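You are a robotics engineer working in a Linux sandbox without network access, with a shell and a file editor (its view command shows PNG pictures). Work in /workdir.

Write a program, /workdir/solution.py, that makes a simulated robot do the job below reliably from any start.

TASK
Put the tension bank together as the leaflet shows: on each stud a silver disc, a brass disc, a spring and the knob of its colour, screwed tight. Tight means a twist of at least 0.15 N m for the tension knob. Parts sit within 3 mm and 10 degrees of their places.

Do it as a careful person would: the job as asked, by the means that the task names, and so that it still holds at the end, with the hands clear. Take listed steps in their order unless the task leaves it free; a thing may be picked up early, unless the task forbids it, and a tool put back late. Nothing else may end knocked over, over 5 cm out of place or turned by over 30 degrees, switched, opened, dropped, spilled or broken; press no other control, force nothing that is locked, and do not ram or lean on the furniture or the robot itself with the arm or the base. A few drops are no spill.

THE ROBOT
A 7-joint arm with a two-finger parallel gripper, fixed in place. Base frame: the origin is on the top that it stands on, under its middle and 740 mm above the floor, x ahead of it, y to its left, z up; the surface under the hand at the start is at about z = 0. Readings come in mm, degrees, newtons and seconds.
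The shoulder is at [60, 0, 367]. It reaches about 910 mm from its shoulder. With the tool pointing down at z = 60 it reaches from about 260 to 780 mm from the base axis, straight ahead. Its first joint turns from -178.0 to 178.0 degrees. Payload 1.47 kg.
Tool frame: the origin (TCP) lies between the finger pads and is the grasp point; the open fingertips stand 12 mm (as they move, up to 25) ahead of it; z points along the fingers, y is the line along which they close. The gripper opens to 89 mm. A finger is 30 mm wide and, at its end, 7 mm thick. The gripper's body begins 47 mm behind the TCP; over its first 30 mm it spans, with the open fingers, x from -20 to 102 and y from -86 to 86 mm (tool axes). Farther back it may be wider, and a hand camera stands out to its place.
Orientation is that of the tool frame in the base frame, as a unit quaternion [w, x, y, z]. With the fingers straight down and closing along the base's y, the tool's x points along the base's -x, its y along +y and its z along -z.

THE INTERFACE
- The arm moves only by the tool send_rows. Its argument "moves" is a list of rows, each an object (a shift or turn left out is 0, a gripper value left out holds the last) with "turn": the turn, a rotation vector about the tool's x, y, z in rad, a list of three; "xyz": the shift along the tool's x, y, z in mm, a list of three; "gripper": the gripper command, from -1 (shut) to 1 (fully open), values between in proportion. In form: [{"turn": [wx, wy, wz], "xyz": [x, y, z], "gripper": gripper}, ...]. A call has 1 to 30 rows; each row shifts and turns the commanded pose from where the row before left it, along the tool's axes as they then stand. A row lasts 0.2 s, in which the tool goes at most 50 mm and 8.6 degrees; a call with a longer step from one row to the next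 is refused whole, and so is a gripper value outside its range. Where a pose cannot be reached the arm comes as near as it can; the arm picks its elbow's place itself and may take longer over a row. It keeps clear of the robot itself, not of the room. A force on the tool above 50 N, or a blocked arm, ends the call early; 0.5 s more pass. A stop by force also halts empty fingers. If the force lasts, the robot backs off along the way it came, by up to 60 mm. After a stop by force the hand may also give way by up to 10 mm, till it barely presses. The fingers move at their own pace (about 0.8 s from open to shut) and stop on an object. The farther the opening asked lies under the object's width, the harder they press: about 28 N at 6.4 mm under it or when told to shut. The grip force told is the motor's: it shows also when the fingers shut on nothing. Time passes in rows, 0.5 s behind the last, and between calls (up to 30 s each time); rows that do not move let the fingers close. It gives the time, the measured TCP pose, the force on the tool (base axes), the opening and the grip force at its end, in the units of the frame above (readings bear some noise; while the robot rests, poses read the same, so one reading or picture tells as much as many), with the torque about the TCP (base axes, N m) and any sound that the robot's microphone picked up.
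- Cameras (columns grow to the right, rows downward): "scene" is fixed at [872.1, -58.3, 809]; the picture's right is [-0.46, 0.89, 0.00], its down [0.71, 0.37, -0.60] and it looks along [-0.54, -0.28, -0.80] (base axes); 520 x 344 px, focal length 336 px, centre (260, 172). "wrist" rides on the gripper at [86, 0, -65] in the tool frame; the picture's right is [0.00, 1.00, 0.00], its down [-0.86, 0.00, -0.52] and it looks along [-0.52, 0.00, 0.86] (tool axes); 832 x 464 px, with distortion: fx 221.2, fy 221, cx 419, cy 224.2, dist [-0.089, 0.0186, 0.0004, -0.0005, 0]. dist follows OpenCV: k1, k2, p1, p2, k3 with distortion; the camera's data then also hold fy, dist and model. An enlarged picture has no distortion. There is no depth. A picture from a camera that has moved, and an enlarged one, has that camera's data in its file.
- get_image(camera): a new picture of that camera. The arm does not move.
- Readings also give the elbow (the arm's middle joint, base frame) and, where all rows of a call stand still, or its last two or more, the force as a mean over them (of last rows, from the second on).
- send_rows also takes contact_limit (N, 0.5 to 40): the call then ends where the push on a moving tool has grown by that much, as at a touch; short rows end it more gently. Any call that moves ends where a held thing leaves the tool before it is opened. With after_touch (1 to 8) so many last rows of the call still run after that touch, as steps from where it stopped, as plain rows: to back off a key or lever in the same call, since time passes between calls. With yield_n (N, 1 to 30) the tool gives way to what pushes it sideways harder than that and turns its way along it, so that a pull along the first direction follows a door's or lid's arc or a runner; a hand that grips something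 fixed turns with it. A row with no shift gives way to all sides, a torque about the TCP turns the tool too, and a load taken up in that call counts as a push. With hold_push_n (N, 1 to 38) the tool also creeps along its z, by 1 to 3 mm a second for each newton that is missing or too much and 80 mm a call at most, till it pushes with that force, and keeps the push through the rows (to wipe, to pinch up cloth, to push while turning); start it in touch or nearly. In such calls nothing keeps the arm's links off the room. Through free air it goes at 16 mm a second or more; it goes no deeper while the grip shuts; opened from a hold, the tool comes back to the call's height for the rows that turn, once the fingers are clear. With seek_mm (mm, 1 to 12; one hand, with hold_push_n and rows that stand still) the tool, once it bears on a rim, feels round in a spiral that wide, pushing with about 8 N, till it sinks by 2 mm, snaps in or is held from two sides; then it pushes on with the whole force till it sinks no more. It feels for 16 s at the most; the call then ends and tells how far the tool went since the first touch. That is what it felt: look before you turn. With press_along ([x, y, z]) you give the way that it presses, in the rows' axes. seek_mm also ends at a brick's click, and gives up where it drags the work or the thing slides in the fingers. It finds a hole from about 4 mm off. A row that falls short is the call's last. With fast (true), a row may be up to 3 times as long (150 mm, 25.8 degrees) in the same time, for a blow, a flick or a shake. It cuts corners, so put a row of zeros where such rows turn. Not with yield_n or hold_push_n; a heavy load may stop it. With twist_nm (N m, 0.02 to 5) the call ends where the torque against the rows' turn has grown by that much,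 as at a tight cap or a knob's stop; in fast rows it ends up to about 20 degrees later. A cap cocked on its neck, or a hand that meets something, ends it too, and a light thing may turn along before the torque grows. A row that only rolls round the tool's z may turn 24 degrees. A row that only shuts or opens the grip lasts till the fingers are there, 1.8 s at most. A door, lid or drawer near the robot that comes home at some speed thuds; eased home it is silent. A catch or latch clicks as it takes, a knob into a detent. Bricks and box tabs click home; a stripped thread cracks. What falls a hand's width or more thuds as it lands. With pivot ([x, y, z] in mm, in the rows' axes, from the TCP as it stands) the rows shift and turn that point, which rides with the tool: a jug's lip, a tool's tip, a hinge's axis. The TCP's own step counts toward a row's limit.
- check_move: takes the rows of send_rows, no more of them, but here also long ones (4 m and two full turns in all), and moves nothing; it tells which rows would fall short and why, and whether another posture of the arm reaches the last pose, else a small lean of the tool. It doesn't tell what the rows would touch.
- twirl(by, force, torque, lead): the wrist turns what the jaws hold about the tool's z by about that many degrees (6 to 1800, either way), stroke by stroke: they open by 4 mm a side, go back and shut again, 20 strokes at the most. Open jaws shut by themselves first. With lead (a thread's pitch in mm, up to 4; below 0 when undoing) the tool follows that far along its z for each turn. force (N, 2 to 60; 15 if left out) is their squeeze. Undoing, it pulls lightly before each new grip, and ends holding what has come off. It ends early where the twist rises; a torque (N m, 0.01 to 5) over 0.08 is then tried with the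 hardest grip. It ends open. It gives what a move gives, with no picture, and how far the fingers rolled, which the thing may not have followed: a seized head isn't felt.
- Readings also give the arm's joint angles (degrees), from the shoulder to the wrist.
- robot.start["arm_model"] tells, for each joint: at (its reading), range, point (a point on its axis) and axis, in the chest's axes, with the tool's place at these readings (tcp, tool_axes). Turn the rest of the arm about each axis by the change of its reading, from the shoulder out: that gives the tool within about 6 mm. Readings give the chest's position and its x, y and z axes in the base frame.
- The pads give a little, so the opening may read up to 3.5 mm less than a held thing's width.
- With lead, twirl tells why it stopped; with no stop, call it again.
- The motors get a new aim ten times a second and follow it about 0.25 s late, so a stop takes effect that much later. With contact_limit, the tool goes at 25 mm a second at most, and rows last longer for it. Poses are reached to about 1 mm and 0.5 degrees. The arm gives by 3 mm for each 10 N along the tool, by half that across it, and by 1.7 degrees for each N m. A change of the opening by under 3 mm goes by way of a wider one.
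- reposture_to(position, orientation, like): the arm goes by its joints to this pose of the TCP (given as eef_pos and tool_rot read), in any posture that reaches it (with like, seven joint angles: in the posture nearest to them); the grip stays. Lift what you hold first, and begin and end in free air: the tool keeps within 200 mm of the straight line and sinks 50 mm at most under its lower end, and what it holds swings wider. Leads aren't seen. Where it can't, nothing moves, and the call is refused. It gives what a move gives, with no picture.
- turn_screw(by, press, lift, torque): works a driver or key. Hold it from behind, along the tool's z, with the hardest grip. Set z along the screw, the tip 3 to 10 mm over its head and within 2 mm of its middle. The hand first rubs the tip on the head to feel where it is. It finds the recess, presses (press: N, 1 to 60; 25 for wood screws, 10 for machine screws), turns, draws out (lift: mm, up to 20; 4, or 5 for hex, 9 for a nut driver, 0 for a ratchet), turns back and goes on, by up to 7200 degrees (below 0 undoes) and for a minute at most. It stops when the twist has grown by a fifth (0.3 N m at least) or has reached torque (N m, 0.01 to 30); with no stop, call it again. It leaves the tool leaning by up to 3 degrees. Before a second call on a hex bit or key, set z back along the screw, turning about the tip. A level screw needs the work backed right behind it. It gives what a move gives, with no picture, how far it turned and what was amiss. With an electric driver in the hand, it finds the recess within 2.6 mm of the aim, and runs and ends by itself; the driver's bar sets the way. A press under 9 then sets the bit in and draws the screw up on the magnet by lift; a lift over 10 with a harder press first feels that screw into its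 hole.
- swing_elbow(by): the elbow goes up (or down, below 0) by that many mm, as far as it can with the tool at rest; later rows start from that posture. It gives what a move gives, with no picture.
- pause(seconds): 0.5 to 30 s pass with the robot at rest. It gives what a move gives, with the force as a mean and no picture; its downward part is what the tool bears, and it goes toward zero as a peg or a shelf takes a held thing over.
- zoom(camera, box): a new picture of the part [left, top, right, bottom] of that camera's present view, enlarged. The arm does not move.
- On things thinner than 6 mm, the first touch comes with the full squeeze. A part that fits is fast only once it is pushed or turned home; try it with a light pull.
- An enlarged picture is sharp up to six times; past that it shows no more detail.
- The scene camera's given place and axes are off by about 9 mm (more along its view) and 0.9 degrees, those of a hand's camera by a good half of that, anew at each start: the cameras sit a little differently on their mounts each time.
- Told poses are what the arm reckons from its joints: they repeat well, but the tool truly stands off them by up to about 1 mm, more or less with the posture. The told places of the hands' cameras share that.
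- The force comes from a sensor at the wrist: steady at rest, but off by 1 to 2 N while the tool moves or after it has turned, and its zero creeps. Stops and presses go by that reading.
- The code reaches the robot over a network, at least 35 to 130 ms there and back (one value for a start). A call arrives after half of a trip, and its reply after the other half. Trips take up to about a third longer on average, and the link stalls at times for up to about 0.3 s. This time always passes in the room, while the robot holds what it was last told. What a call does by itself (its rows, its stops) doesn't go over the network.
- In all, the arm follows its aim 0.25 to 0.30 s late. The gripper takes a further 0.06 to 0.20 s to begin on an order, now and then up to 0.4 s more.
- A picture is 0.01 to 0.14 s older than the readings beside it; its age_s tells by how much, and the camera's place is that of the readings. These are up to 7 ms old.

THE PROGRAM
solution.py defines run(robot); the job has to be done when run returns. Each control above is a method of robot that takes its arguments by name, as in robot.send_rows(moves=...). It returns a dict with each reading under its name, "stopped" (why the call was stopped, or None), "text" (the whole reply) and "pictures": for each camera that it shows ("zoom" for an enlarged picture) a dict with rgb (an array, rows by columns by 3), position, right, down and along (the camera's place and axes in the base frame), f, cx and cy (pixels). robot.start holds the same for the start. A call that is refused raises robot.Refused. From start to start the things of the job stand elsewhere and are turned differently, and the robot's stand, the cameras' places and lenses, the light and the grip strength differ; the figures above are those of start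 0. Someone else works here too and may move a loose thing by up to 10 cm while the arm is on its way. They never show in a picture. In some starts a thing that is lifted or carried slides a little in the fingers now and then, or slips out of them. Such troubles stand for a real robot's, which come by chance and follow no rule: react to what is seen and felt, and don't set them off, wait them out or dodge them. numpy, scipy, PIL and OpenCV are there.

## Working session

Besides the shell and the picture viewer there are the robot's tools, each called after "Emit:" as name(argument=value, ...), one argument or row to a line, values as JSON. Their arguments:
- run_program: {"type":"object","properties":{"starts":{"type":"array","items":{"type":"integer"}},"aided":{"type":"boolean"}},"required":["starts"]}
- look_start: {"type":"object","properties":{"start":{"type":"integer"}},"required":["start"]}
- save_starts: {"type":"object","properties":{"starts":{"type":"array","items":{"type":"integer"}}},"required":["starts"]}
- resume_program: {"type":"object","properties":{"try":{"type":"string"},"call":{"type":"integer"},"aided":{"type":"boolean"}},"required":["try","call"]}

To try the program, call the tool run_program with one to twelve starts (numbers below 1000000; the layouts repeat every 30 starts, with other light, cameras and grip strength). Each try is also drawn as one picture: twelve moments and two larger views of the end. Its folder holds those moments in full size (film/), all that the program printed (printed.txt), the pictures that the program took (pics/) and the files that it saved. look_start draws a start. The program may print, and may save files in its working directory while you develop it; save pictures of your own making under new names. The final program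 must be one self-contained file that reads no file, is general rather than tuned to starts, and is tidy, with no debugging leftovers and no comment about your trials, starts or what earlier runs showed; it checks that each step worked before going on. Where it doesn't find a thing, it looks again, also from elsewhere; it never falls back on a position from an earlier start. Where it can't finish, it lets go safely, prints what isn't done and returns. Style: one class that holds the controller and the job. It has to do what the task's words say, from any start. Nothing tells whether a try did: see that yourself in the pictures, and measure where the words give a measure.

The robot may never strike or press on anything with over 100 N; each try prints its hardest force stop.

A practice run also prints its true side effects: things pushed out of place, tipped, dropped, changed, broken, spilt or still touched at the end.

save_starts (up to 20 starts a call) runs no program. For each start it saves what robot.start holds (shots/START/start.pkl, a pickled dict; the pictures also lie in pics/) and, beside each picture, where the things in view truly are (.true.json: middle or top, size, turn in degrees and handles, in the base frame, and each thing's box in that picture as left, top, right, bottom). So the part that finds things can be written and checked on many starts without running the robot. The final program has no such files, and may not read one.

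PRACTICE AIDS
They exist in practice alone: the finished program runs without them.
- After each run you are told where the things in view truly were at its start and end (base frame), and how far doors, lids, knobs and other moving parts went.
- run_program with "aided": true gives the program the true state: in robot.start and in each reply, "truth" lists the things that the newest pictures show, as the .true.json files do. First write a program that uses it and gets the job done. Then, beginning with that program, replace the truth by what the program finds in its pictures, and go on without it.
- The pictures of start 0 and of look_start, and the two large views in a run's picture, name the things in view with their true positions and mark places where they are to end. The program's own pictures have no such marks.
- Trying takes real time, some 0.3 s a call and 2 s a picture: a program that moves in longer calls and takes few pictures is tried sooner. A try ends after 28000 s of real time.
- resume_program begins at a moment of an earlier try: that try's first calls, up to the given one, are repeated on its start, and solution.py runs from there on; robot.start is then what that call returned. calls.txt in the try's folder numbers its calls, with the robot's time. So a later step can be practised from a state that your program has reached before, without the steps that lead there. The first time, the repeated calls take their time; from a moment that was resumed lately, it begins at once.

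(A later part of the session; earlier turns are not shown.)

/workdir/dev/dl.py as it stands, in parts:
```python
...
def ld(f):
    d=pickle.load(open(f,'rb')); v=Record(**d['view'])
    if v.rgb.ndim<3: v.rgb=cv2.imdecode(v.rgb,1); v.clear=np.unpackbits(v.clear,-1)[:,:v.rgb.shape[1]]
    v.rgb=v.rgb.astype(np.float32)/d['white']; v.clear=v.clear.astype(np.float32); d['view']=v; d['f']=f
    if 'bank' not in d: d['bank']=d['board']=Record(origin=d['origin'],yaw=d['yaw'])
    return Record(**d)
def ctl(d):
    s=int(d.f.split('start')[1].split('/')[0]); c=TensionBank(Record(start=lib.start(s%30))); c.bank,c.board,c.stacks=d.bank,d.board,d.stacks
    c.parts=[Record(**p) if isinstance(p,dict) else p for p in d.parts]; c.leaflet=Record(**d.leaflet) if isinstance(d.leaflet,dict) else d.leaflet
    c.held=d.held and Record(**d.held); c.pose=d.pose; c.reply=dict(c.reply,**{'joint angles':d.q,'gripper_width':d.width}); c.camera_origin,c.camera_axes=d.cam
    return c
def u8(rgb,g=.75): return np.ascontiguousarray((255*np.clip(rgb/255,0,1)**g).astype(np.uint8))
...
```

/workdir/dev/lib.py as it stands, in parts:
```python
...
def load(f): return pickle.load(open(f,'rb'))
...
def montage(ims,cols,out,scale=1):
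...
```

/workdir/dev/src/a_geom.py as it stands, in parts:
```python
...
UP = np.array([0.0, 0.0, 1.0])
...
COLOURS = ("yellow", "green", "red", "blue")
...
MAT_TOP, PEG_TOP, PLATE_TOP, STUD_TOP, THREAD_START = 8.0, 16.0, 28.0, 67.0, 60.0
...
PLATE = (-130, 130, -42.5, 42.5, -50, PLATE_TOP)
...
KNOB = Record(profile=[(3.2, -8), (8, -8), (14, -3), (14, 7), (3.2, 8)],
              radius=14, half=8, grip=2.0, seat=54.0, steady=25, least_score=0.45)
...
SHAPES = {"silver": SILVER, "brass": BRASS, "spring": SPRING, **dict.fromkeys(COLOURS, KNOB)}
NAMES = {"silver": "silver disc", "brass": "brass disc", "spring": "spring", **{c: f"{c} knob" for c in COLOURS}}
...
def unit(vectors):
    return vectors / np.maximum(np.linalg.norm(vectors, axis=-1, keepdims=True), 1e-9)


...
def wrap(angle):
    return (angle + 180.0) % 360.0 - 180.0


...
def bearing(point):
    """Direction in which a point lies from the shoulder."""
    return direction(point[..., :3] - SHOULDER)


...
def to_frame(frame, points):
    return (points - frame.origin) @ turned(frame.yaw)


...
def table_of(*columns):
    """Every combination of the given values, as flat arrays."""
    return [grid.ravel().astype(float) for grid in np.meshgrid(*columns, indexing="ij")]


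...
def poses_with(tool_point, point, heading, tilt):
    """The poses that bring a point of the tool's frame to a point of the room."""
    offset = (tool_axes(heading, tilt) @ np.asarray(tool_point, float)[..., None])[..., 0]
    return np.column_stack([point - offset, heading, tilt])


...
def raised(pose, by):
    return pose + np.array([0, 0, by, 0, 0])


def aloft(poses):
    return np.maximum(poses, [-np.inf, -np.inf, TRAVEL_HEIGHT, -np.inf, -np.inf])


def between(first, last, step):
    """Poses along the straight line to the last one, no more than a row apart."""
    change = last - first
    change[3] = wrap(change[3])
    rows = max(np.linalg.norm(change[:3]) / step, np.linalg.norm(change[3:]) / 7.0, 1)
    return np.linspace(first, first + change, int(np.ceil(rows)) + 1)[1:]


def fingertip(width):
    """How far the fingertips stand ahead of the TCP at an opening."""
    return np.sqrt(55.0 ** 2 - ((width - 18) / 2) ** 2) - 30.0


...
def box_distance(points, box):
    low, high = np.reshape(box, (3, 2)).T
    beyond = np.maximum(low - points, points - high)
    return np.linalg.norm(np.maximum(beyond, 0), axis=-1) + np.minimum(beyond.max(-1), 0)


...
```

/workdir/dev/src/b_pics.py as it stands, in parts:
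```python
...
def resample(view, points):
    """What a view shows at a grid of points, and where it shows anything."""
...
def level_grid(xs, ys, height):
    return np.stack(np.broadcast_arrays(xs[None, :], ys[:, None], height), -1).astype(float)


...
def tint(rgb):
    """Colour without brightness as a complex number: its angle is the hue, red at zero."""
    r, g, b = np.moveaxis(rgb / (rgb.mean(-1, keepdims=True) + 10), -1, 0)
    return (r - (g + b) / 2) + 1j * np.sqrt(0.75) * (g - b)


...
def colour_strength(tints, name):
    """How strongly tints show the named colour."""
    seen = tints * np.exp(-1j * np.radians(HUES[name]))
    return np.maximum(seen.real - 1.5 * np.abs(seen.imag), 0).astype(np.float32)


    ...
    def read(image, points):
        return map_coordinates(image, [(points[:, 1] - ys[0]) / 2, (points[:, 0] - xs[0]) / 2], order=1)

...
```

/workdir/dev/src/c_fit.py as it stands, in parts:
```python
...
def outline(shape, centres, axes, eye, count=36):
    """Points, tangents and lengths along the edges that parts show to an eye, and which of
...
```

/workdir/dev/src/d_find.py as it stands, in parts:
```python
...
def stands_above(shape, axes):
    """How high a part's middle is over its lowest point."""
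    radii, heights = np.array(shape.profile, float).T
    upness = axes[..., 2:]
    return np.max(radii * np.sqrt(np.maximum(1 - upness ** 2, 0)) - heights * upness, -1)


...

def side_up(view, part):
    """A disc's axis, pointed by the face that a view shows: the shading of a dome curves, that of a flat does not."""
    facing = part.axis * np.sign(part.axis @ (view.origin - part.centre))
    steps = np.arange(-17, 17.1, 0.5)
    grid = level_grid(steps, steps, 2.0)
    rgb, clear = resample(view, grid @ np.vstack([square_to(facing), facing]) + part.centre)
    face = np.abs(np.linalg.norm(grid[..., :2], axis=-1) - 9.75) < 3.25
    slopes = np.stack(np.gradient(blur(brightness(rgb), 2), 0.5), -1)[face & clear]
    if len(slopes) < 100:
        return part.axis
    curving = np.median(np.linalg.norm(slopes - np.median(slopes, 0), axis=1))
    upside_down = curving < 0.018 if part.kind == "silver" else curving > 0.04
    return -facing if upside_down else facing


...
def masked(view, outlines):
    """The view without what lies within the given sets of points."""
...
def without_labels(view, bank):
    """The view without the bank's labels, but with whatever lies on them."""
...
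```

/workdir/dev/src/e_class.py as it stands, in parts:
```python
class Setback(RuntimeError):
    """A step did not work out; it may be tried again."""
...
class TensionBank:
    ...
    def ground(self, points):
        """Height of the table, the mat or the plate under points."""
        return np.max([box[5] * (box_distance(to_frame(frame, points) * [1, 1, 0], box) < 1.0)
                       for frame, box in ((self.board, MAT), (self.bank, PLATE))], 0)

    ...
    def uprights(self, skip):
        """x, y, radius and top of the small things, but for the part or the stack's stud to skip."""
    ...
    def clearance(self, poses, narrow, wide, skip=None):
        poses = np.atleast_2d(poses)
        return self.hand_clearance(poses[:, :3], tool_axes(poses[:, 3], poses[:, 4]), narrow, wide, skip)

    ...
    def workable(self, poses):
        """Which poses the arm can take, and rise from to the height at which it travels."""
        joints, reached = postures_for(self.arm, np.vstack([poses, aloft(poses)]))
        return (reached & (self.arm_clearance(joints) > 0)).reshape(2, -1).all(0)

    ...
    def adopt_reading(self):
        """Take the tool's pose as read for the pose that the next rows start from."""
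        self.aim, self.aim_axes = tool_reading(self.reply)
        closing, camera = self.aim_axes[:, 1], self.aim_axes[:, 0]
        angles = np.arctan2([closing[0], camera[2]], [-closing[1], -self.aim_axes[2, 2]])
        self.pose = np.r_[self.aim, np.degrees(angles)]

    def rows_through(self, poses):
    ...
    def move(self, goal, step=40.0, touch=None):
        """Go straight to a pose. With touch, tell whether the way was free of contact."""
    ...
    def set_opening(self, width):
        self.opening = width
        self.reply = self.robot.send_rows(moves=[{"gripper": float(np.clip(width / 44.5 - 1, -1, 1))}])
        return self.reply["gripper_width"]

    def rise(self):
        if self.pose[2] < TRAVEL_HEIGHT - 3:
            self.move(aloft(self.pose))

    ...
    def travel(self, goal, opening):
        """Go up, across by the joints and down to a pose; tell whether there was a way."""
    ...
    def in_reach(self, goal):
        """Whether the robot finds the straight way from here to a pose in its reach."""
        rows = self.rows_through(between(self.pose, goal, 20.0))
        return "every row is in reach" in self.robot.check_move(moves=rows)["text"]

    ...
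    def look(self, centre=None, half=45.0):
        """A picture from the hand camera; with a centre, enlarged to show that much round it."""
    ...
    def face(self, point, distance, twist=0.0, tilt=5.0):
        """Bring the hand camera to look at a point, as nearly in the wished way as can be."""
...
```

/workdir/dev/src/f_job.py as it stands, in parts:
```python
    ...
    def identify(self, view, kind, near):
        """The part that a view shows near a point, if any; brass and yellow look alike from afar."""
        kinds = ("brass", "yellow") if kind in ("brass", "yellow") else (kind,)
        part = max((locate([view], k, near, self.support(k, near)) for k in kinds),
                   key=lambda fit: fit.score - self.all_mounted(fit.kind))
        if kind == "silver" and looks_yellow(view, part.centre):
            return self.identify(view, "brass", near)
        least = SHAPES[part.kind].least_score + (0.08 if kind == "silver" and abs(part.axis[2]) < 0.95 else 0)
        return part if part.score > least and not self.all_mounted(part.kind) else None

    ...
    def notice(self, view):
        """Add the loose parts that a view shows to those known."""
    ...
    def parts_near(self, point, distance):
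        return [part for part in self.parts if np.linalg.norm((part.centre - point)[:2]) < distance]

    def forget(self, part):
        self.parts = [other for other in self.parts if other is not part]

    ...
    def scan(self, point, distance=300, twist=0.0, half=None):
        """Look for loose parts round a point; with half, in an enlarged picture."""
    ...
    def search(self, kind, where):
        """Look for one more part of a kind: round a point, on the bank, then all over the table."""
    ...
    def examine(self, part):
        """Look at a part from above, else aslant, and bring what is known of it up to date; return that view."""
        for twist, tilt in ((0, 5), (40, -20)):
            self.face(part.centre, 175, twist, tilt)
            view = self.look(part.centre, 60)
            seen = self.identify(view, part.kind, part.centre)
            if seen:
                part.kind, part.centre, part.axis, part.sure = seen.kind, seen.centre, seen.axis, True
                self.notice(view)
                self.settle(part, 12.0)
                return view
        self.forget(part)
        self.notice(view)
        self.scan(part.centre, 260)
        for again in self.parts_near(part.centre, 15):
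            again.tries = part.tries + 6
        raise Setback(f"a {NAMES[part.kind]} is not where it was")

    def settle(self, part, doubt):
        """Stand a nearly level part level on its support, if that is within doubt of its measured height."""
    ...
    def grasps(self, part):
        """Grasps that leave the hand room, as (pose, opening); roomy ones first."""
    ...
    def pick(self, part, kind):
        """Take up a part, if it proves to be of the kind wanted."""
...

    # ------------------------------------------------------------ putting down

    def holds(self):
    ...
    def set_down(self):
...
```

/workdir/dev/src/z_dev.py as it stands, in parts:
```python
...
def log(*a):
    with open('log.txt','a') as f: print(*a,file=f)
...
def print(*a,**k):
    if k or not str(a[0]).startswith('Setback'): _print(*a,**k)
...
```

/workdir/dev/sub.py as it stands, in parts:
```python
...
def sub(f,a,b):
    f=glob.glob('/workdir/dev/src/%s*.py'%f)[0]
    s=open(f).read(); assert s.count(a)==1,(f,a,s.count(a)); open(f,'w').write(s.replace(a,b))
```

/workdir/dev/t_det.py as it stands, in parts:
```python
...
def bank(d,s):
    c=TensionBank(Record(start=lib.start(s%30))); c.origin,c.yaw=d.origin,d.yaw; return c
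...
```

```bash
cd /workdir; sed -n 290,540p dev/src/f_job.py; cat dev/src/z_dev.py; cat dev/dl.py dev/sub.py
```

```text
        """Hold the part upright over a stud; tell whether that can be done."""
        tilt, side = upright_tilt(self.held.axis), bearing(self.stud(index, 0))
        if not -38 < tilt < 48 or abs(self.held.axis[1]) > SQUARE:
            return False
        options = []
        for twist in np.arange(-90, 91, 15.0):
            foot = self.release_height(index, side + twist, tilt)
            if foot is not None and self.workable(self.over_stud(index, foot, side + twist, tilt)[None])[0]:
                options.append((foot / 3 + (twist / 60) ** 2 * (1 + (tilt / 15) ** 2), side + twist, foot))
        return any(self.travel(self.over_stud(index, HOVER, heading, tilt), self.held.width)
                   and self.in_reach(self.over_stud(index, foot, heading, tilt))
                   for _, heading, foot in sorted(options))

    def feel_for_hole(self, level):
        """Lower the held part past a stud's tip, which it meets in the pose given. Where it bears on
        the tip, lift it and try the likeliest place close by; return the offset that worked."""
        offsets = np.column_stack(table_of(np.arange(-3.5, 3.6, 0.25), np.arange(-3.5, 3.6, 0.25), [0], [0], [0]))
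        chances = np.exp(-np.sum(offsets ** 2, 1) / 5)
        for _ in range(12):
            offset = offsets[chances.argmax()]
            self.move(raised(level + offset, 4), step=20)
            self.check_hold()
            if self.move(raised(level + offset, -5), step=1.5, touch=4) or self.pose[2] < level[2] - 3.5:
                return offset
            for tried, doubt in (((self.pose - level) * [1, 1, 0, 0, 0], 0.9), (offset, 0.4)):
                chances *= 1 - doubt * np.exp(-np.sum((offsets - tried) ** 2, 1) / 0.9)
            self.move(raised(self.pose, 4))
        return None

    def thread_on(self, index):
        """Lower the held part on to a stud and let go; tell whether it could be held upright there."""
        refound = False
        for _ in range(6):
            if not self.carry_to_stud(index):
                return False
            self.check_hold()
            expected = self.stud(index, 50)
            view = self.look(expected, 80)
            self.study_hold(view)
            if not self.follow_bank(view, index) and not refound:
                self.refind_bank(index)
                refound = True
                continue
            heading, tilt = self.pose[3], upright_tilt(self.held.axis)
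            if np.linalg.norm(self.stud(index, 50) - expected) > 3 or abs(tilt - self.pose[4]) > 6:
                continue
            tilt = self.pose[4] if abs(tilt - self.pose[4]) < 2.5 else tilt
            foot = self.release_height(index, heading, tilt) or THREAD_START + 1
            offset = self.feel_for_hole(self.over_stud(index, STUD_TOP, heading, tilt))
            if offset is not None:
                self.move(self.over_stud(index, foot, heading, tilt) + offset, step=3, touch=4)
                self.set_opening(self.held.width + 14)
                clear = self.over_stud(index, HOVER, heading, tilt)
                self.held = None
                self.move(clear)
                return True
        raise Setback(f"a {NAMES[self.held.kind]} would not go on to its stud")

    def resting_places(self):
        """Poses in which to let go of the held part over a free piece of the mat, the best first.
        It is turned so that it settles upright if the hand can turn that far, else as far as it can."""
        held, shape = self.held, SHAPES[self.held.kind]
        wish = upright_tilt(held.axis)
        xs, ys, twists, leans = table_of(np.arange(-360, 361, 30), [-150, -120, -90, 90], [0, -45, 45, -80, 80],
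                                         np.arange(0, 150, 5))
        spots = to_room(self.board, np.column_stack([xs, ys, 0 * xs]))
        headings, tilts = bearing(spots) + twists, wish - np.sign(wish - 14) * leans
        axes = tool_axes(headings, tilts)
        corners = np.vstack([box_points(box, 500) for box in hand_boxes(held.width, held.width + 14)])
        heights = stands_above(shape, axes @ held.axis)
        drops = np.maximum(3.2 - heights - (axes[:, 2] @ (corners - held.centre).T).min(1), 0.5)
        spots[:, 2] = MAT_TOP + heights + drops
        things = self.uprights(None)
        room = (np.linalg.norm(spots[:, None, :2] - things[:, :2], axis=-1) - things[:, 2]).min(1)
        room = np.minimum(room, box_distance(to_frame(self.bank, spots) * [1, 1, 0], PLATE))
        radius = np.linalg.norm((spots - SHOULDER)[:, :2], axis=1)
        cost = (drops / 3 + leans / 8 + 25 * (leans > shape.steady) + np.abs(twists) / 30
                + np.abs(radius - 520) / 80 - np.minimum(room, 70) / 12)
        usable = (room > 35) & (radius < 680) & (drops < 40) & (tilts > -56) & (tilts < 80)
        for place in self.spoilt_places:
            cost += 15 * (np.linalg.norm((spots - place)[:, :2], axis=1) < 70)
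        poses = poses_with(held.centre, spots, headings, tilts)[usable][np.argsort(cost[usable])]
        for first in range(0, len(poses), 300):
            share = poses[first:first + 300]
            yield from share[self.workable(share)]

    def set_down(self):
        held = self.held
        clear = (pose for pose in self.resting_places() if self.clearance(pose, held.width, held.width + 14) >= 0)
        for pose in islice(clear, 30):
            if self.travel(aloft(pose), held.width) and self.in_reach(pose):
                self.spoilt_places.append(pose[:3])
                self.move(raised(pose, 25))
                self.move(pose, step=2.5, touch=4)
                self.spoilt_places.pop()
                self.set_opening(held.width + 14)
                at, axes = tool_reading(self.reply)
                self.held = None
                self.move(raised(self.pose, 50), step=15)
                self.search(held.kind, at + axes @ held.centre)
                return
        raise Setback(f"found no free place for a {NAMES[held.kind]}")

    def foot_on_stud(self, kind, index):
        """The height of a part's foot on a stud, seen from here or else from other sides; None if it is not there."""
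        shape = SHAPES[kind]
        centres = np.array([self.stud(index, foot + shape.half) for foot in np.arange(shape.seat, STUD_TOP + 1)])
        for twist in (None, 50, -50):
            if twist is not None:
                self.face(centres[0], 170, twist, tilt=-15)
            view = self.look(centres[3], 45)
            patches = [close_up(view, centres.mean(0), kind, half=42)]
            scores = agreement(patches[0], 0, shape, centres, np.tile(UP, (len(centres), 1)))
            fits = [fit_part(patches, kind, centre, UP, (0.7, 0.7, 0.7), 2, trust=0.008)
                    for centre in (centres[0], centres[scores.argmax()])]
            seen = max(fits, key=lambda fit: fit.score - 0.005 * fit.centre[2])
            if seen.score > shape.least_score - 0.1:
                return seen.centre[2] - shape.half
        return None

    # ------------------------------------------------------------ the job

    def tighten(self, index):
        """Screw a knob down until it holds the twist asked for."""
        kind, opening = COLOURS[index], 2 * KNOB.radius + 16
        heading = bearing(self.stud(index, 0)) + 70

        def grip(foot):
            return np.r_[self.stud(index, foot + 2 + fingertip(2 * KNOB.radius)), heading, 0]

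        self.set_opening(opening)
        if not self.travel(grip(HOVER - 5), opening):
            raise Setback("found no way to a knob on its stud")
        self.follow_bank(self.look(self.stud(index, 40), 80), index)
        foot = self.foot_on_stud(kind, index)
        if foot is None or not self.travel(grip(HOVER - 5), opening):
            self.refind_bank(index)
            raise Setback(f"cannot get at the {NAMES[kind]} on its stud")
        if not self.move(grip(foot), step=4, touch=4):
            raise Setback("a finger touched a knob on its stud")
        for _ in range(4):
            self.reply = self.robot.twirl(by=1200, force=15, torque=TIGHT + 0.1, lead=1.0)
            self.adopt_reading()
            if self.reply["stopped"]:
                break
        twist = self.felt_twist(opening)
        self.move(raised(self.pose, 45))
        foot = self.foot_on_stud(kind, index)
        if twist < TIGHT + 0.03 or foot is None or foot > KNOB.seat + 2.5:
            raise Setback(f"the {NAMES[kind]} is not tight yet")

    def felt_twist(self, opening):
        """Grip a knob, turn it on little by little, and return the twist that it holds."""
        self.move(self.pose + [0, 0, 0, np.clip(self.reply["joint angles"][6] - 60, 0, 120), 0])
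        free = self.reply["wrist_torque"][2]
        self.set_opening(0)
        twists = [0.0]
        while len(twists) < 12 and np.mean(twists[-2:]) < TIGHT + 0.06:
            self.move(self.pose - [0, 0, 0, 2, 0])
            twists.append(self.reply["wrist_torque"][2] - free)
        self.set_opening(opening)
        self.adopt_reading()
        return np.mean(twists[-2:])

    def recover(self):
        """After a setback: get clear, put down what is held, and look for what has fallen."""
        where = self.pose[:3]
        self.rise()
        if self.holds():
            self.set_down()
        elif self.held:
            fallen, self.held = self.held.kind, None
            self.set_opening(50)
            self.search(fallen, where)

    def attempt(self, step, *arguments, tries=14):
        """Repeat a step until it works; tell whether it did."""
        for _ in range(tries):
            try:
                if step(*arguments) is not False:
                    return True
            except (Setback, self.robot.Refused) as setback:
                print(f"Setback: {setback}")
                if isinstance(setback, Missing):
                    return False
                try:
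                    self.recover()
                except (Setback, self.robot.Refused) as further:
                    print(f"Setback: {further}")
        return False

    def mount(self, kind, index):
        """Bring one part on to a stud. Tell False where this only got as far as to make room round
        the part, or to stand it up."""
        if self.held:
            self.recover()
        part = self.choose(kind)
        crowd = [other for other in self.parts_near(part.centre, 55) if other is not part]
        if crowd and part.tries % 3 == 2:
            part.tries += 1
            other = min(crowd, key=lambda other: np.linalg.norm(other.centre - part.centre) + 10 * other.tries)
            self.pick(other, other.kind)
            self.set_down()
            return False
        self.pick(part, kind)
        if not self.thread_on(index):
            self.set_down()
            return False
        if self.foot_on_stud(kind, index) is None:
            self.search(kind, self.stud(index, 0))
            raise Setback(f"a {NAMES[kind]} is not on its stud")
        self.stacks[index].append(kind)
        return True

    def prepare(self):
        self.find_bank()
        self.calibrate()
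        self.measure_leaflet()
        self.survey()

    def withdraw(self):
        """Put down anything still held, and draw the hand clear."""
        if self.holds():
            self.rise()
            self.set_down()
        self.move(raised(self.pose, max(170 - self.pose[2], 0)))

    def work(self):
        undone = []
        if not self.attempt(self.prepare, tries=3):
            print("Not done: the bank was not found, so nothing is assembled.")
            return
        for layer, name in enumerate(("silver", "brass", "spring", None)):
            for index, colour in enumerate(COLOURS):
                kind = name or colour
                if len(self.stacks[index]) < layer or not self.attempt(self.mount, kind, index):
                    undone.append(f"no {NAMES[kind]} on the {colour} stud")
                elif kind in COLOURS and not self.attempt(self.tighten, index, tries=3):
                    undone.append(f"the {NAMES[kind]} is not tight")
        self.attempt(self.withdraw, tries=3)
        print("Not done: " + "; ".join(undone) if undone else "The tension bank is assembled and tight.")


def run(robot):
    TensionBank(robot).work()


import pickle, time, traceback, sys
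np.set_printoptions(precision=2,suppress=True,linewidth=200)
def log(*a):
    with open('log.txt','a') as f: print(*a,file=f)
def J(a,n=1): return '['+' '.join('%.*f'%(n,v) for v in np.ravel(a))+']'
def P(p): return '%s %s ax%s s%.2f'%(p.kind,J(p.centre),J(p.axis,2),p.score if hasattr(p,'score') else 0)
class Abort(Exception): pass
LIMIT=16; SKIP=True; CHAOS=0.25
_print=print
def print(*a,**k):
    if k or not str(a[0]).startswith('Setback'): _print(*a,**k)
FITS=[]
_fit=fit_part
def fit_part(*a,**k):
    r=_fit(*a,**k); FITS.append(r); del FITS[:-20]; return r
class Spy:
    def __init__(s,r): s.r=r; s.start=r.start; s.truth=None; s.Refused=r.Refused; s.n=0; s.tq=[]
    def __getattr__(s,n):
        def f(**k):
            s.n+=1; t0=time.time()
            if s.n>1800: raise Abort()
            try: o=getattr(s.r,n)(**k)
            except Exception as e: log('REFUSED',n,str(e)[:300]); raise
            if o.get('pictures'): s.truth=o.get('truth')
            if n=='check_move':
                if 'every row' not in o['text']: log('  check',o['text'][:200])
            elif 'eef_pos' in o:
                s.tq.append(o['wrist_torque'][2])
                x=' | '.join(l for l in o['text'].split('\n') if not l.startswith(('t:','eef_pos','tool_rot','force:','wrist_torque','gripper_width','finger_force','joint angles','elbow:','chest','joints allow','mean force')))
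                log('  #%d %s t%.0f r%.1f'%(s.n,n,o['t'],time.time()-t0),J(o['eef_pos']),'q',J(o['joint angles'],0),'w%.1f'%o['gripper_width'],'F',J(o['force']),x.split('; the commanded')[0][:260])
            return o
        return f
class Dev(TensionBank):
    n=0; bad=0
    def near(s,p):
        if not s.robot.truth: return ''
        u=min(s.robot.truth,key=lambda u:np.linalg.norm(np.array(u['centre'])-p)); return 'TRUE %s d%s tilt %s'%(u['name'],J(np.array(u['centre'])-p),u.get('tilt'))
    def look(s,centre=None,half=45.):
        v=super().look(centre,half); s.n+=1; tag=sys._getframe(1).f_code.co_name
        d=dict(vars(v)); d['rgb']=np.clip(v.rgb*s.white+.5,0,255).astype(np.uint8); d['clear']=np.packbits(v.clear.astype(bool),-1)
        d['rgb']=cv2.imencode('.png',d['rgb'])[1]
        pickle.dump(dict(view=d,white=s.white,tag=tag,centre=centre,truth=s.robot.truth,board=s.board,bank=s.bank,pose=s.pose,q=s.reply['joint angles'],width=s.reply['gripper_width'],held=s.held and vars(s.held),stacks=s.stacks,parts=s.parts,leaflet=s.leaflet,call=s.robot.n,cam=(s.camera_origin,s.camera_axes)),open('v%03d.pkl'%s.n,'wb'))
        log(' pic',s.n,tag,J(s.pose,0))
        return v
    def calibrate(s): super().calibrate(); log('BANK',J(s.bank.origin),'%.2f'%s.bank.yaw,J(s.camera_origin),'grip')
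    def measure_leaflet(s): super().measure_leaflet(); log('LEAF',J(s.leaflet.origin),J([s.leaflet.yaw,s.leaflet.lean,s.leaflet.width]))
    def survey(s):
        super().survey(); log('SURVEY',' '.join(sorted(p.kind for p in s.parts)))
        for p in s.parts: log('   ',P(p))
    def examine(s,p): v=super().examine(p); log('A',P(p),s.near(p.centre)); return v
    def approach(s,p): r=super().approach(p); log('GRASP',P(p),J(r[0]),s.opening,r[1],s.near(p.centre)); return r
    def mount(s,k,i): log('MOUNT',k,i); return super().mount(k,i)
    def set_down(s): log('SETDOWN',P(s.held)); return super().set_down()
    def study_hold(s,v):
        b=P(s.held)
        try: super().study_hold(v)
        finally: log('HOLD',b,'->',P(s.held),J([f.score for f in FITS[-15:]],2),s.near(v.tool[0]+v.tool[1]@s.held.centre))
    seen=None
    def search(s,k,w): log('SEARCH',k,J(w,0)); n=s.n; super().search(k,w); log('FOUND',s.n-n,' ; '.join(P(p) for p in s.loose(k)))
    def feel_stack(s,k,i): n=len(s.parts); super().feel_stack(k,i); log('FEEL',k,i,len(s.parts)-n)
    def thread_on(s,i):
        if s.seen is None: s.seen=set(); s.rng=np.random.default_rng(int(s.robot.start['pictures']['scene']['rgb'].sum()))
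        key=sum(map(len,s.stacks)); r=s.rng
        if CHAOS and key not in s.seen:
            s.seen.add(key); u=r.random()
            if u<CHAOS:
                s.rise(); g=s.pose.copy(); g[:2]+=r.uniform(.5,1.05)*(s.stud(i,0)-g[:3])[:2]+r.normal(0,12,2); g[3]=bearing(g); g[4]=np.clip(g[4]+r.uniform(-40,40),-30,45)
                if s.travel(g,s.held.width):
                    log('CHAOS drop',s.held.kind); s.set_opening(60); s.set_opening(0); s.bad-=1; raise Setback('chaos')
            elif u<CHAOS*1.2:
                h=s.held; j=(i+int(r.integers(1,4)))%4
                if not(s.stacks[j] and s.stacks[j][-1] in COLOURS) and super().thread_on(j):
                    log('CHAOS stud',h.kind,j); s.held=h; s.set_opening(0); s.bad-=1; raise Setback('chaos')
        return super().thread_on(i)
    def tighten(s,i):
        if not SKIP: super().tighten(i)
    def follow_bank(s,v,i,slack=1.2):
        b=s.stud(i,0); n=sorted(spot_labels(v,s.bank,slack)); r=super().follow_bank(v,i,slack); log('SHIFT',r,n,J(s.stud(i,0)-b,2),'total',J(s.bank.origin-s.board.origin),'%.2f'%(s.bank.yaw-s.board.yaw)); return r
    def feel_for_hole(s,l): n=s.robot.n; r=super().feel_for_hole(l); log('HOLE',s.held.kind,(s.robot.n-n+1)//3,r if r is None else J(r[:2],2)); return r
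    def foot_on_stud(s,k,i): n=s.n; r=super().foot_on_stud(k,i); log('SITS',k,r and '%.1f'%(r-SHAPES[k].seat),'views',s.n-n,J([f.score for f in FITS[-2:]],2)); return r
    def felt_twist(s,p): n=len(s.robot.tq); r=super().felt_twist(p); log('TWIST %.2f'%r,J(s.robot.tq[n:],2),'grip %.0f'%0); return r
    def recover(s):
        log('SETBACK',traceback.format_exc().strip().split('\n')[-1]); s.bad+=1
        if s.bad>LIMIT: raise Abort()
        super().recover()
def run(robot):
    try: Dev(Spy(robot)).work()
    except Abort: print('ABORTED')
import sys; sys.path.insert(0,'/workdir/dev')
import lib, glob, pickle, time
from lib import montage
exec(''.join(open('/workdir/dev/src/%s.py'%n).read() for n in ('a_geom','b_pics','c_fit','d_find','e_class','f_job') if glob.glob('/workdir/dev/src/%s.py'%n)))
np.set_printoptions(precision=2,suppress=True,linewidth=200)
def ld(f):
    d=pickle.load(open(f,'rb')); v=Record(**d['view'])
    if v.rgb.ndim<3: v.rgb=cv2.imdecode(v.rgb,1); v.clear=np.unpackbits(v.clear,-1)[:,:v.rgb.shape[1]]
    v.rgb=v.rgb.astype(np.float32)/d['white']; v.clear=v.clear.astype(np.float32); d['view']=v; d['f']=f
    if 'bank' not in d: d['bank']=d['board']=Record(origin=d['origin'],yaw=d['yaw'])
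    return Record(**d)
def ctl(d):
    s=int(d.f.split('start')[1].split('/')[0]); c=TensionBank(Record(start=lib.start(s%30))); c.bank,c.board,c.stacks=d.bank,d.board,d.stacks
    c.parts=[Record(**p) if isinstance(p,dict) else p for p in d.parts]; c.leaflet=Record(**d.leaflet) if isinstance(d.leaflet,dict) else d.leaflet
    c.held=d.held and Record(**d.held); c.pose=d.pose; c.reply=dict(c.reply,**{'joint angles':d.q,'gripper_width':d.width}); c.camera_origin,c.camera_axes=d.cam
    return c
def u8(rgb,g=.75): return np.ascontiguousarray((255*np.clip(rgb/255,0,1)**g).astype(np.uint8))
def shown(v):
    im=u8(v.rgb); c=np.asarray(v.clear)>.5; e=cv2.morphologyEx(c.astype(np.uint8),cv2.MORPH_GRADIENT,disc(1))>0; im[e]=(255,0,0); return im
def draw(v,p,half=34,scale=3):
    pt=close_up(v,p.centre,p.kind,scale,half); im=u8(pt.rgb)
    pts,_,sh,_=outline(SHAPES[p.kind],p.centre[None],p.axis[None],v.origin)
    for x,y in project(pt,pts[0][sh[0]]): cv2.circle(im,(int(round(x)),int(round(y))),0,(255,0,0),1)
    return im
import glob
def sub(f,a,b):
    f=glob.glob('/workdir/dev/src/%s*.py'%f)[0]
    s=open(f).read(); assert s.count(a)==1,(f,a,s.count(a)); open(f,'w').write(s.replace(a,b))
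```

```bash
cd /workdir; cat dev/why.py dev/t_notice.py dev/sm.py dev/lg.py; python3 dev/lg.py 018_start89 'no way to take' 12 220 | head -60
```

```text
import sys,re
exec(open('dev/dl.py').read())
ims=[]
for spec in sys.argv[1:]:
    r,pat,k=spec.split(':'); L=open('runs/%s/log.txt'%r).read().split('\n')
    i=[j for j,l in enumerate(L) if l.startswith('SETBACK') and re.search(pat,l)][int(k)-1]
    j=max(x for x in range(i) if L[x].startswith('MOUNT'))
    print('==',spec)
    for l in L[j+1:i]:
        if l.startswith(('A ','GRASP','HOLD')): print('  ',l[:165])
    for l in [l for l in L[j:i] if l.startswith(' pic')][:2]:
        n=int(l.split()[1]); d=ld('runs/%s/v%03d.pkl'%(r,n)); im=cv2.resize(u8(d.view.rgb),(624,348)); cv2.putText(im,'%s %d'%(r,n),(5,20),0,.6,(255,0,0),2); ims.append(im)
montage(ims,3,'dev/m.png',.9)
exec(open('dev/dl.py').read())
import sys
fs=sorted(glob.glob(sys.argv[1]+'/v*.pkl')); half=int(sys.argv[2]); n=0; tot=0; ims=[]
for f in fs:
    d=pickle.load(open(f,'rb'))
    if d['tag'] not in ('scan','examine') or not d['truth']: continue
    n+=1
    if n%2!=half: continue
    d=ld(f); C=ctl(d); C.parts=[]
    T=[u for u in d.truth if 'disc' in u['name'] or 'spring' in u['name'] or 'knob' in u['name']]
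    onplate=lambda p: box_distance(to_frame(C.bank,np.array(p,float))*[1,1,0],PLATE)<25
    loose=[u for u in T if min(np.linalg.norm((C.stud(i,0)-u['centre'])[:2]) for i in range(4))>3]
    if not (resample(d.view,to_room(C.bank,level_grid(np.arange(-130.,130,5),np.arange(-40.,40,5),28.)))[1].mean()>.2): continue
    C.parts=[Record(centre=np.array(u['centre'],float),kind='x') for u in loose if not onplate(u['centre'])]; k=len(C.parts)
    C.notice(d.view); tot+=1
    for p in C.parts[k:]:
        e=min([np.linalg.norm((p.centre-u['centre'])[:2]) for u in loose]+[99])
        if e>8: print('PHANTOM',f[5:],d.tag,p.kind,to_frame(C.bank,p.centre).round(),p.axis,'%.2f'%p.score); ims.append(draw(d.view,p))
    for u in loose:
        c=np.array(u['centre'],float)
        if onplate(c) and not C.parts_near(c,10) and resample(d.view,level_grid(np.arange(-12.,13,3),np.arange(-12.,13,3),0.)+c)[1].all() and unit(d.view.origin-c)[2]>.75:
            print('MISSED',f[5:],d.tag,u['name'],to_frame(C.bank,c).round(),u.get('tilt'),'%.0f'%np.linalg.norm(d.view.origin-c))
print('views',tot)
if ims: montage(ims[:40],8,'dev/m%d.png'%half,1)
import sys,re,glob
for f in sorted(glob.glob('/workdir/runs/%s/log.txt'%sys.argv[1])):
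    out=[]
    for l in open(f):
        l=l.strip().replace('<run_path>.','').replace('solution.','').replace('Setback: ','')
        w=l.split()
        if not w: continue
        if w[0]=='MOUNT': m=w[1][:2]+w[2]; out.append(m) if not out or out[-1]!=m else None
        elif w[0]=='CHAOS': out.append('<%s>'%' '.join(w[1:2]+w[3:]))
        elif w[0]=='SETBACK' and 'chaos' not in l: out.append('{%s}'%l[8:70].replace('a move ended early (stopped','(').replace(' disc',''))
        elif w[0]=='SETDOWN': out.append('down')
        elif w[0]=='FOUND' and int(w[1])>1: out.append('search%s'%w[1])
        elif w[0]=='FEEL' and w[3]=='1': out.append('felt%s'%w[2])
        elif w[0]=='TWIST': out.append('T'+w[1])
        elif w[0]=='HOLE' and (int(w[2])>6 or w[3]=='None'): out.append('hole%s%s'%(w[2],'!' if w[3]=='None' else ''))
        elif 'leant on' in l: out.append('LEANT')
    print(f.split('/')[-2][4:],' '.join(out)[:int(sys.argv[2]) if len(sys.argv)>2 else 900])
import sys,re
f='/workdir/runs/%s/log.txt'%sys.argv[1]
a=sys.argv[2]; n=int(sys.argv[3]); calls=len(sys.argv)>4
L=open(f).read().split('\n'); 
k=int(a.split('@')[1]) if '@' in a else 1; a=a.split('@')[0]
i=[j for j,l in enumerate(L) if re.search(a,l)][k-1]
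out=[l for l in L[i:] if calls or not l.startswith('  #')][:n]
for l in out: print(l.replace('<run_path>.Setback: ','')[:int(sys.argv[4]) if calls else 170])
SETBACK found no way to take a silver disc
MOUNT silver 1
  #79 reposture_to t134 r3.4 [258.7 301.1 130.5] q [55 2 2 156 0 17 -0] w49.6 F [-0.5 0.2 0.2] 
 pic 25 examine [259 301 130 56 5]
A silver [297.1 355.3 30.5] ax[0.00 0.00 1.00] s0.75 TRUE lower tension disc d[-0.1 -0.3 3.5] tilt 12
SETBACK found no way to take a silver disc
MOUNT silver 1
  #81 reposture_to t140 r3.4 [258.7 301.1 130.5] q [55 2 2 156 0 17 -0] w49.6 F [-0.3 0.2 0.1] 
 pic 26 examine [259 301 130 56 5]
A silver [297.1 355.3 30.5] ax[0.00 0.00 1.00] s0.75 TRUE lower tension disc d[-0.1 -0.3 3.5] tilt 12
SETBACK found no way to take a silver disc
MOUNT silver 1
```

```bash
cd /workdir; export OMP_NUM_THREADS=1 OPENBLAS_NUM_THREADS=1; python3 dev/why.py '018_start89:no way to take:1' '018_start73:no way to take:1' '018_start67:no way to take:1'; python3 - <<'E'
exec(open('dev/dl.py').read())
ims=[]
for r,ns in (('018_start89',[25]),('018_start68',[50,51,52])):
    for n in ns:
        d=ld('runs/%s/v%03d.pkl'%(r,n)); im=cv2.resize(u8(d.view.rgb),(624,348)); cv2.putText(im,'%s %d %s'%(r,n,d.tag),(5,20),0,.6,(255,0,0),2); ims.append(im)
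montage(ims,2,'dev/m0.png',1)
E
```

```text
== 018_start89:no way to take:1
   A silver [297.0 355.0 30.5] ax[0.00 0.00 1.00] s0.75 TRUE lower tension disc d[0.0 -0.0 3.5] tilt 12
== 018_start73:no way to take:1
   A silver [374.4 340.7 30.5] ax[0.00 0.00 1.00] s0.68 TRUE lower tension disc d[-0.4 0.3 2.5] tilt 9
== 018_start67:no way to take:1
   A silver [298.6 -339.4 30.5] ax[0.00 0.00 1.00] s0.71 TRUE lower tension disc d[0.4 0.4 2.5] tilt 11
```

View /workdir/dev/m.png

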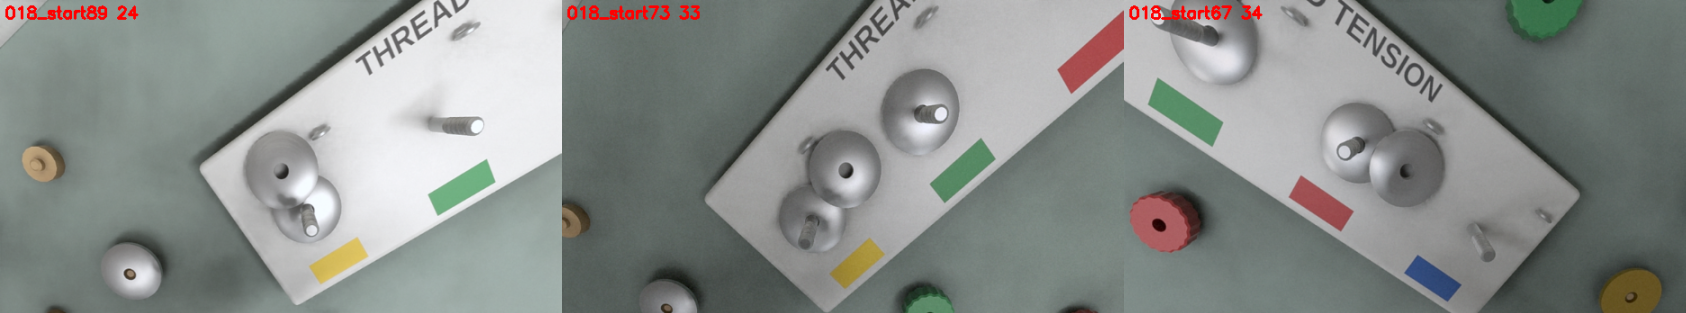

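View /workdir/dev/m0.png

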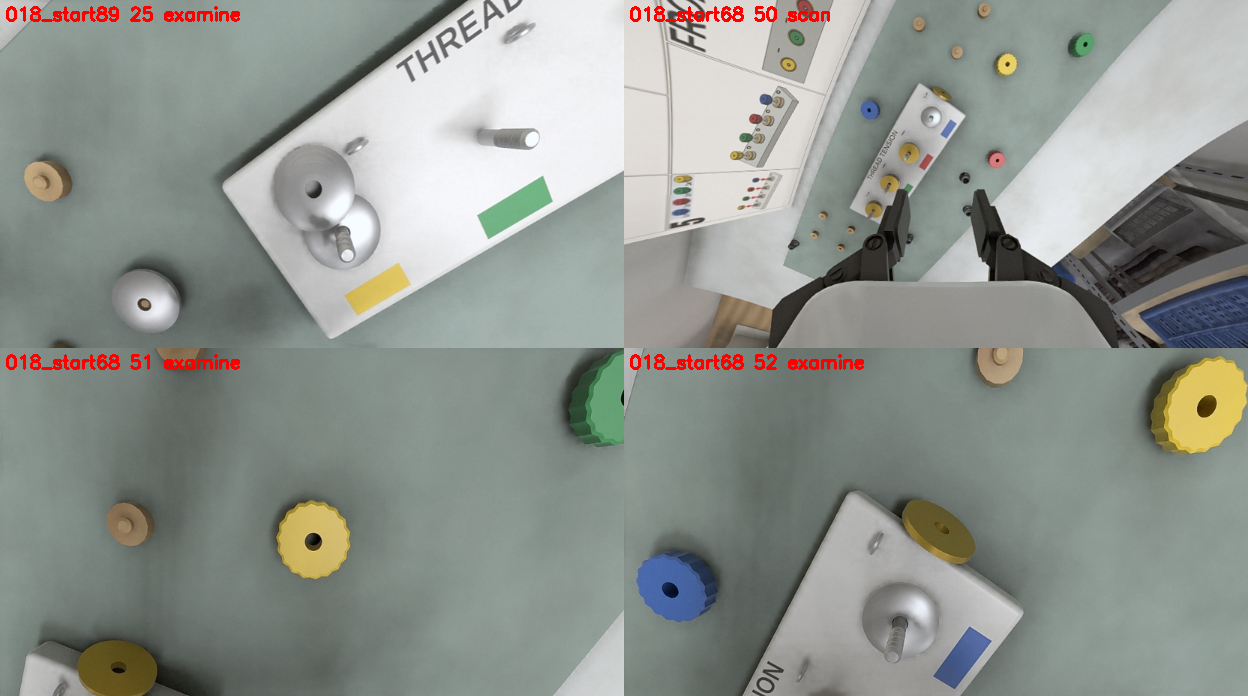

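```bash
cd /workdir; export OMP_NUM_THREADS=1 OPENBLAS_NUM_THREADS=1; cp -r dev/src dev/src_018; python3 - <<'E'
exec(open('/workdir/dev/sub.py').read())
sub('d_find','''def side_up(view, part):''','''def colour_share(view, part):
    """How much of what a view shows within a knob's outline has the knob's colour."""
    points = outline(KNOB, part.centre[None], part.axis[None], view.origin)[0][0]
    inside = view.rgb[masked(view, [points]).clear < view.clear]
    return np.sum(colour_strength(tint(inside), part.kind) > 0.13) / max(len(inside), 1)


def side_up(view, part):''')
E
cat > dev/t_share.py <<'E'
exec(open('dev/dl.py').read())
import sys
fs=sorted(glob.glob(sys.argv[1]+'/v*.pkl')); R=[]
for f in fs:
    d=pickle.load(open(f,'rb'))
    if d['tag'] not in ('scan','examine') or not d['truth']: continue
    d=ld(f); v=without_labels(d.view,d.bank)
    for p in d.parts:
        if isinstance(p,dict): p=Record(**p)
        if p.kind not in COLOURS: continue
        u=min(d.truth,key=lambda u:np.linalg.norm(np.array(u['centre'])-p.centre)); e=np.linalg.norm(np.array(u['centre'])-p.centre)
        if not resample(d.view,level_grid(np.arange(-12.,13,3),np.arange(-12.,13,3),0.)+p.centre)[1].all() or unit(d.view.origin-p.centre)[2]<.62: continue
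        R.append((colour_share(v,p),e,p.kind,u['name'],f[5:],d.tag,p.score))
R.sort()
print(len(R))
for r in R[:60]: print('%.2f e%.0f %s %s %s %s %.2f'%r)
print(np.percentile([r[0] for r in R if r[1]<3],[0,1,5,50]))
E
python3 dev/t_share.py 'runs/01[78]*' 2>&1 | awk 'NR<2 || NR%2==0'
```

```text
605
0.00 e28 yellow upper tension disc 018_start67/v119.pkl examine 0.48
0.00 e28 yellow upper tension disc 018_start64/v128.pkl examine 0.45
0.00 e29 yellow upper tension disc 018_start64/v130.pkl examine 0.45
0.00 e35 yellow lower tension disc 018_start64/v134.pkl examine 0.45
0.00 e35 yellow lower tension disc 018_start64/v136.pkl examine 0.45
0.00 e35 yellow lower tension disc 018_start67/v127.pkl examine 0.48
0.00 e35 yellow lower tension disc 018_start67/v129.pkl examine 0.48
0.26 e23 yellow upper tension disc 018_start67/v117.pkl examine 0.48
0.36 e1 yellow upper tension disc 018_start68/v105.pkl scan 0.46
0.51 e8 yellow upper tension disc 017_start19/v090.pkl scan 0.65
0.53 e12 yellow upper tension disc 018_start67/v066.pkl examine 0.45
0.57 e1 yellow upper tension disc 018_start68/v089.pkl scan 0.46
0.60 e8 yellow upper tension disc 017_start19/v086.pkl scan 0.65
0.66 e1 yellow upper tension disc 018_start68/v088.pkl scan 0.46
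0.71 e1 yellow upper tension disc 018_start68/v097.pkl scan 0.46
0.72 e1 yellow upper tension disc 018_start68/v091.pkl examine 0.46
0.76 e7 yellow tension knob 018_start68/v091.pkl examine 0.50
0.79 e2 yellow upper tension disc 018_start68/v052.pkl examine 0.46
0.84 e2 yellow upper tension disc 018_start67/v067.pkl scan 0.64
0.85 e2 yellow upper tension disc 018_start67/v022.pkl scan 0.64
0.86 e1 yellow upper tension disc 018_start68/v064.pkl scan 0.46
0.88 e2 blue tension knob 018_start75/v107.pkl examine 0.72
0.89 e1 green tension knob 017_start29/v012.pkl scan 0.55
0.89 e2 blue tension knob 018_start75/v016.pkl examine 0.72
0.89 e3 yellow tension knob 018_start75/v086.pkl scan 0.68
0.90 e3 yellow tension knob 018_start75/v039.pkl scan 0.68
0.90 e3 yellow tension knob 018_start75/v087.pkl examine 0.68
0.90 e1 blue tension knob 017_start13/v013.pkl scan 0.70
0.90 e2 blue tension knob 018_start68/v012.pkl scan 0.75
0.91 e2 blue tension knob 018_start75/v012.pkl scan 0.72
[0.34 0.69 0.91 0.97]
```

```bash
cd /workdir; export OMP_NUM_THREADS=1 OPENBLAS_NUM_THREADS=1; python3 - <<'E'
exec(open('/workdir/dev/sub.py').read())
sub('f_job','''        least = SHAPES[part.kind].least_score + (0.08''','''        if part.kind in COLOURS and colour_share(view, part) < 0.5:
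            return None
        least = SHAPES[part.kind].least_score + (0.08''')
sub('f_job','''        """Look at a part from above, else aslant, and bring what is known of it up to date; return that view."""
        for twist, tilt in ((0, 5), (40, -20)):
            self.face(part.centre, 175, twist, tilt)
            view = self.look(part.centre, 60)
            seen = self.identify(view, part.kind, part.centre)
            if seen:
                part.kind, part.centre, part.axis, part.sure = seen.kind, seen.centre, seen.axis, True
                self.notice(view)
                self.settle(part, 12.0)
                return view
        self.forget(part)
        self.notice(view)
        self.scan(part.centre, 260)
''','''        """Look at a part from above and, while in doubt, from three sides. Bring what is known of it
        up to date, and return the view that shows it best."""
        sightings = []
        for twist, tilt in ((0, 5), (60, -20), (-60, -20), (0, 45)):
            self.face(part.centre, 175, twist, tilt)
            view = self.look(part.centre, 60)
            seen = self.identify(without_labels(view, self.bank), part.kind, part.centre)
            if seen:
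                sightings.append((seen, view))
                if seen.score > SHAPES[seen.kind].least_score + (0.05 if abs(seen.axis[2]) > 0.98 else 0.13):
                    break
        if sightings:
            seen, view = max(sightings, key=lambda sighting: sighting[0].score)
            part.kind, part.centre, part.axis, part.sure = seen.kind, seen.centre, seen.axis, True
            self.notice(view)
            self.settle(part, 12.0)
            return view
        self.forget(part)
        self.notice(view)
        self.scan(part.centre, 260)
''')
E
python3 - <<'E'
# distribution of examine scores
import glob,re,collections,numpy as np
D=collections.defaultdict(list)
for f in glob.glob('/workdir/runs/01[5678]*/log.txt'):
    for l in open(f):
        m=re.match(r'A (\w+) \[.*\] ax\[\S+ \S+ (\S+)\] s(\S+) TRUE (.*) d\[(.*)\] tilt (\S+)',l)
        if m:
            k=m[1] if m[1] in('silver','brass','spring') else 'knob'
            e=np.linalg.norm([float(x) for x in m[5].split()][:2])
            D[k,abs(float(m[2]))>.98,e<4].append(float(m[3]))
for k in sorted(D): print(k,len(D[k]),np.percentile(D[k],[0,2,10,50,100]).round(2))
E
```

```text
('brass', True, np.True_) 129 [0.5  0.52 0.59 0.64 1.  ]
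('knob', False, np.False_) 14 [0.45 0.45 0.45 0.46 0.48]
('knob', False, np.True_) 13 [0.46 0.48 0.58 0.66 0.66]
('knob', True, np.True_) 114 [0.47 0.49 0.59 0.71 0.79]
('silver', False, np.True_) 5 [0.42 0.43 0.47 0.64 0.87]
('silver', True, np.True_) 203 [0.43 0.5  0.62 0.69 0.93]
('spring', False, np.True_) 24 [0.46 0.47 0.5  0.57 0.72]
('spring', True, np.True_) 104 [0.45 0.47 0.49 0.56 1.  ]
```

```bash
cd /workdir; export OMP_NUM_THREADS=1 OPENBLAS_NUM_THREADS=1; python3 - <<'E'
exec(open('/workdir/dev/sub.py').read())
sub('f_job','''                if seen.score > SHAPES[seen.kind].least_score + (0.05 if abs(seen.axis[2]) > 0.98 else 0.13):''','''                if abs(seen.axis[2]) > 0.98 or seen.score > SHAPES[seen.kind].least_score + 0.13:''')
sub('f_job','''    # ------------------------------------------------------------ putting down
''','''    def slides(self, part):
        """Shifts that take a part along its ground without pushing it into anything, to roomy places first."""
        things, radius = self.uprights(part), SHAPES[part.kind].radius
        turns, lengths = table_of(np.radians(np.arange(0, 360, 10)), np.arange(10, 51, 5))
        shifts = lengths[:, None] * np.column_stack([np.cos(turns), np.sin(turns), 0 * turns])
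        ways = part.centre + np.linspace(0 * shifts, shifts, 11, axis=1)
        gaps = np.linalg.norm(ways[..., None, :2] - things[:, :2], axis=-1) - things[:, 2] - radius
        off_plate = box_distance(to_frame(self.bank, ways) * [1, 1, 0], PLATE)
        if self.ground(part.centre) == PLATE_TOP:
            usable = off_plate[:, -1] < -6
        else:
            usable = self.ground(ways[:, -1]) == self.ground(part.centre)
            gaps = np.dstack([gaps, off_plate - radius])
        squeeze = np.max(np.minimum(gaps[:, :1], -2) - gaps, (1, 2))
        cost = 4 * np.maximum(squeeze, 0) + lengths / 10 - np.minimum(gaps[:, -1].min(1), 20)
        for place in self.spoilt_places:
            cost += 15 * (np.linalg.norm((ways[:, -1] - place)[:, :2], axis=1) < 12)
        usable &= squeeze < 3
        return shifts[usable][np.argsort(cost[usable])]

    def drags(self, part):
        """Poses that set the shut fingers on top of a part, each with a shift that they have room for."""
        top = part.centre + stands_above(SHAPES[part.kind], -part.axis) * UP
        xs, ys, twists = table_of([0, -4, 4, -8, 8, -12, 12], [0, -4, 4], np.arange(-90, 91, 15))
        tips = np.column_stack([xs, ys, fingertip(0) + 0 * xs])
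        poses = poses_with(tips, top, bearing(top) + twists, 0 * twists)[np.argsort(np.hypot(xs, 2 * ys))]
        poses = [pose for pose in poses[self.workable(poses)]
                 if self.clearance(np.linspace(raised(pose, 1), aloft(pose), 4), 0, 0, part) >= 0]
        for shift in self.slides(part)[:40]:
            for pose in poses[:40]:
                if self.clearance(np.linspace(pose, pose + [*shift, 0, 0], 6) + [0, 0, 1, 0, 0], 0, 0, part) >= 0:
                    yield pose, shift

    def drag(self, part):
        """Press the shut fingers lightly on a part, and slide it to where there is room to grip it."""
        self.examine(part)
        self.set_opening(0)
        for pose, shift in islice(self.drags(part), 8):
            if self.travel(aloft(pose), 0) and self.in_reach(pose):
                self.move(raised(pose, 24))
                if not self.move(raised(pose, -3), step=2, touch=3):
                    rows = self.rows_through(between(self.pose, self.pose + [*shift, 0, 0], 2.0))
                    self.reply = self.robot.send_rows(moves=rows + [{}], hold_push_n=5)
                    self.adopt_reading()
                self.rise()
                self.set_opening(50)
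                self.forget(part)
                self.spoilt_places.append(part.centre + shift)
                self.search(part.kind, part.centre + shift)
                return
        self.set_opening(50)
        raise Setback(f"found no way to slide a {NAMES[part.kind]}")

    def make_room(self, part):
        """Help a part that cannot be taken as it lies: by turns, slide it aside or take a neighbour away."""
        part.tries += 1
        crowd = [other for other in self.parts_near(part.centre, 55) if other is not part]
        if crowd and part.tries % 2:
            other = min(crowd, key=lambda other: np.linalg.norm(other.centre - part.centre) + 10 * other.tries)
            self.pick(other, other.kind)
            self.set_down()
        else:
            self.drag(part)

    # ------------------------------------------------------------ putting down
''')
sub('f_job','''        crowd = [other for other in self.parts_near(part.centre, 55) if other is not part]
        if crowd and part.tries % 3 == 2:
            part.tries += 1
            other = min(crowd, key=lambda other: np.linalg.norm(other.centre - part.centre) + 10 * other.tries)
            self.pick(other, other.kind)
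            self.set_down()
            return False
''','''        if part.tries % 3 == 2:
            self.make_room(part)
            return False
''')
sub('f_job','tries=14','tries=18')
E
cat > dev/t_drag.py <<'E'
exec(open('dev/dl.py').read())
for r,n in (('018_start89',25),('018_start73',34),('018_start67',35)):
    d=ld('runs/%s/v%03d.pkl'%(r,n)); C=ctl(d); p=min(C.parts,key=lambda p:np.linalg.norm(p.centre-d.centre))
    t=time.time(); o=list(islice(C.drags(p),1)); print(r,to_frame(C.bank,p.centre),time.time()-t)
    for pose,sh in o:
        print('  finger',to_frame(C.bank,pose[:3]),wrap(pose[3]-C.bank.yaw),'end',to_frame(C.bank,p.centre+sh))
        p.centre=p.centre+sh; t=time.time(); g=next(C.grasps(p),None); print('  grasp',g,time.time()-t)
E
python3 dev/t_drag.py
```

```text
018_start89 [-97.93  20.7   30.5 ] 1.5155701637268066
  finger [-93.48  27.35  57.16] 56.25326989994909 end [-123.9    35.71   30.5 ]
  grasp (array([263.19, 377.77,  47.05, 135.31,   0.  ]), 50) 0.5921444892883301
018_start73 [-70.84   5.16  30.5 ] 1.4974186420440674
  finger [-70.84   5.16  57.16] -12.783802037664373 end [-63.96 -34.24  30.5 ]
  grasp (array([381.31, 301.27,  53.05,  88.16,   0.  ]), 50) 0.7001395225524902
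018_start67 [55.71  4.8  30.5 ] 1.547365427017212
  finger [59.7   5.16 57.16] -174.94629269692498 end [ 69.36 -32.8   30.5 ]
  grasp (array([ 284.92, -301.79,   53.05,  -83.3 ,    0.  ]), 50) 0.5916721820831299
```

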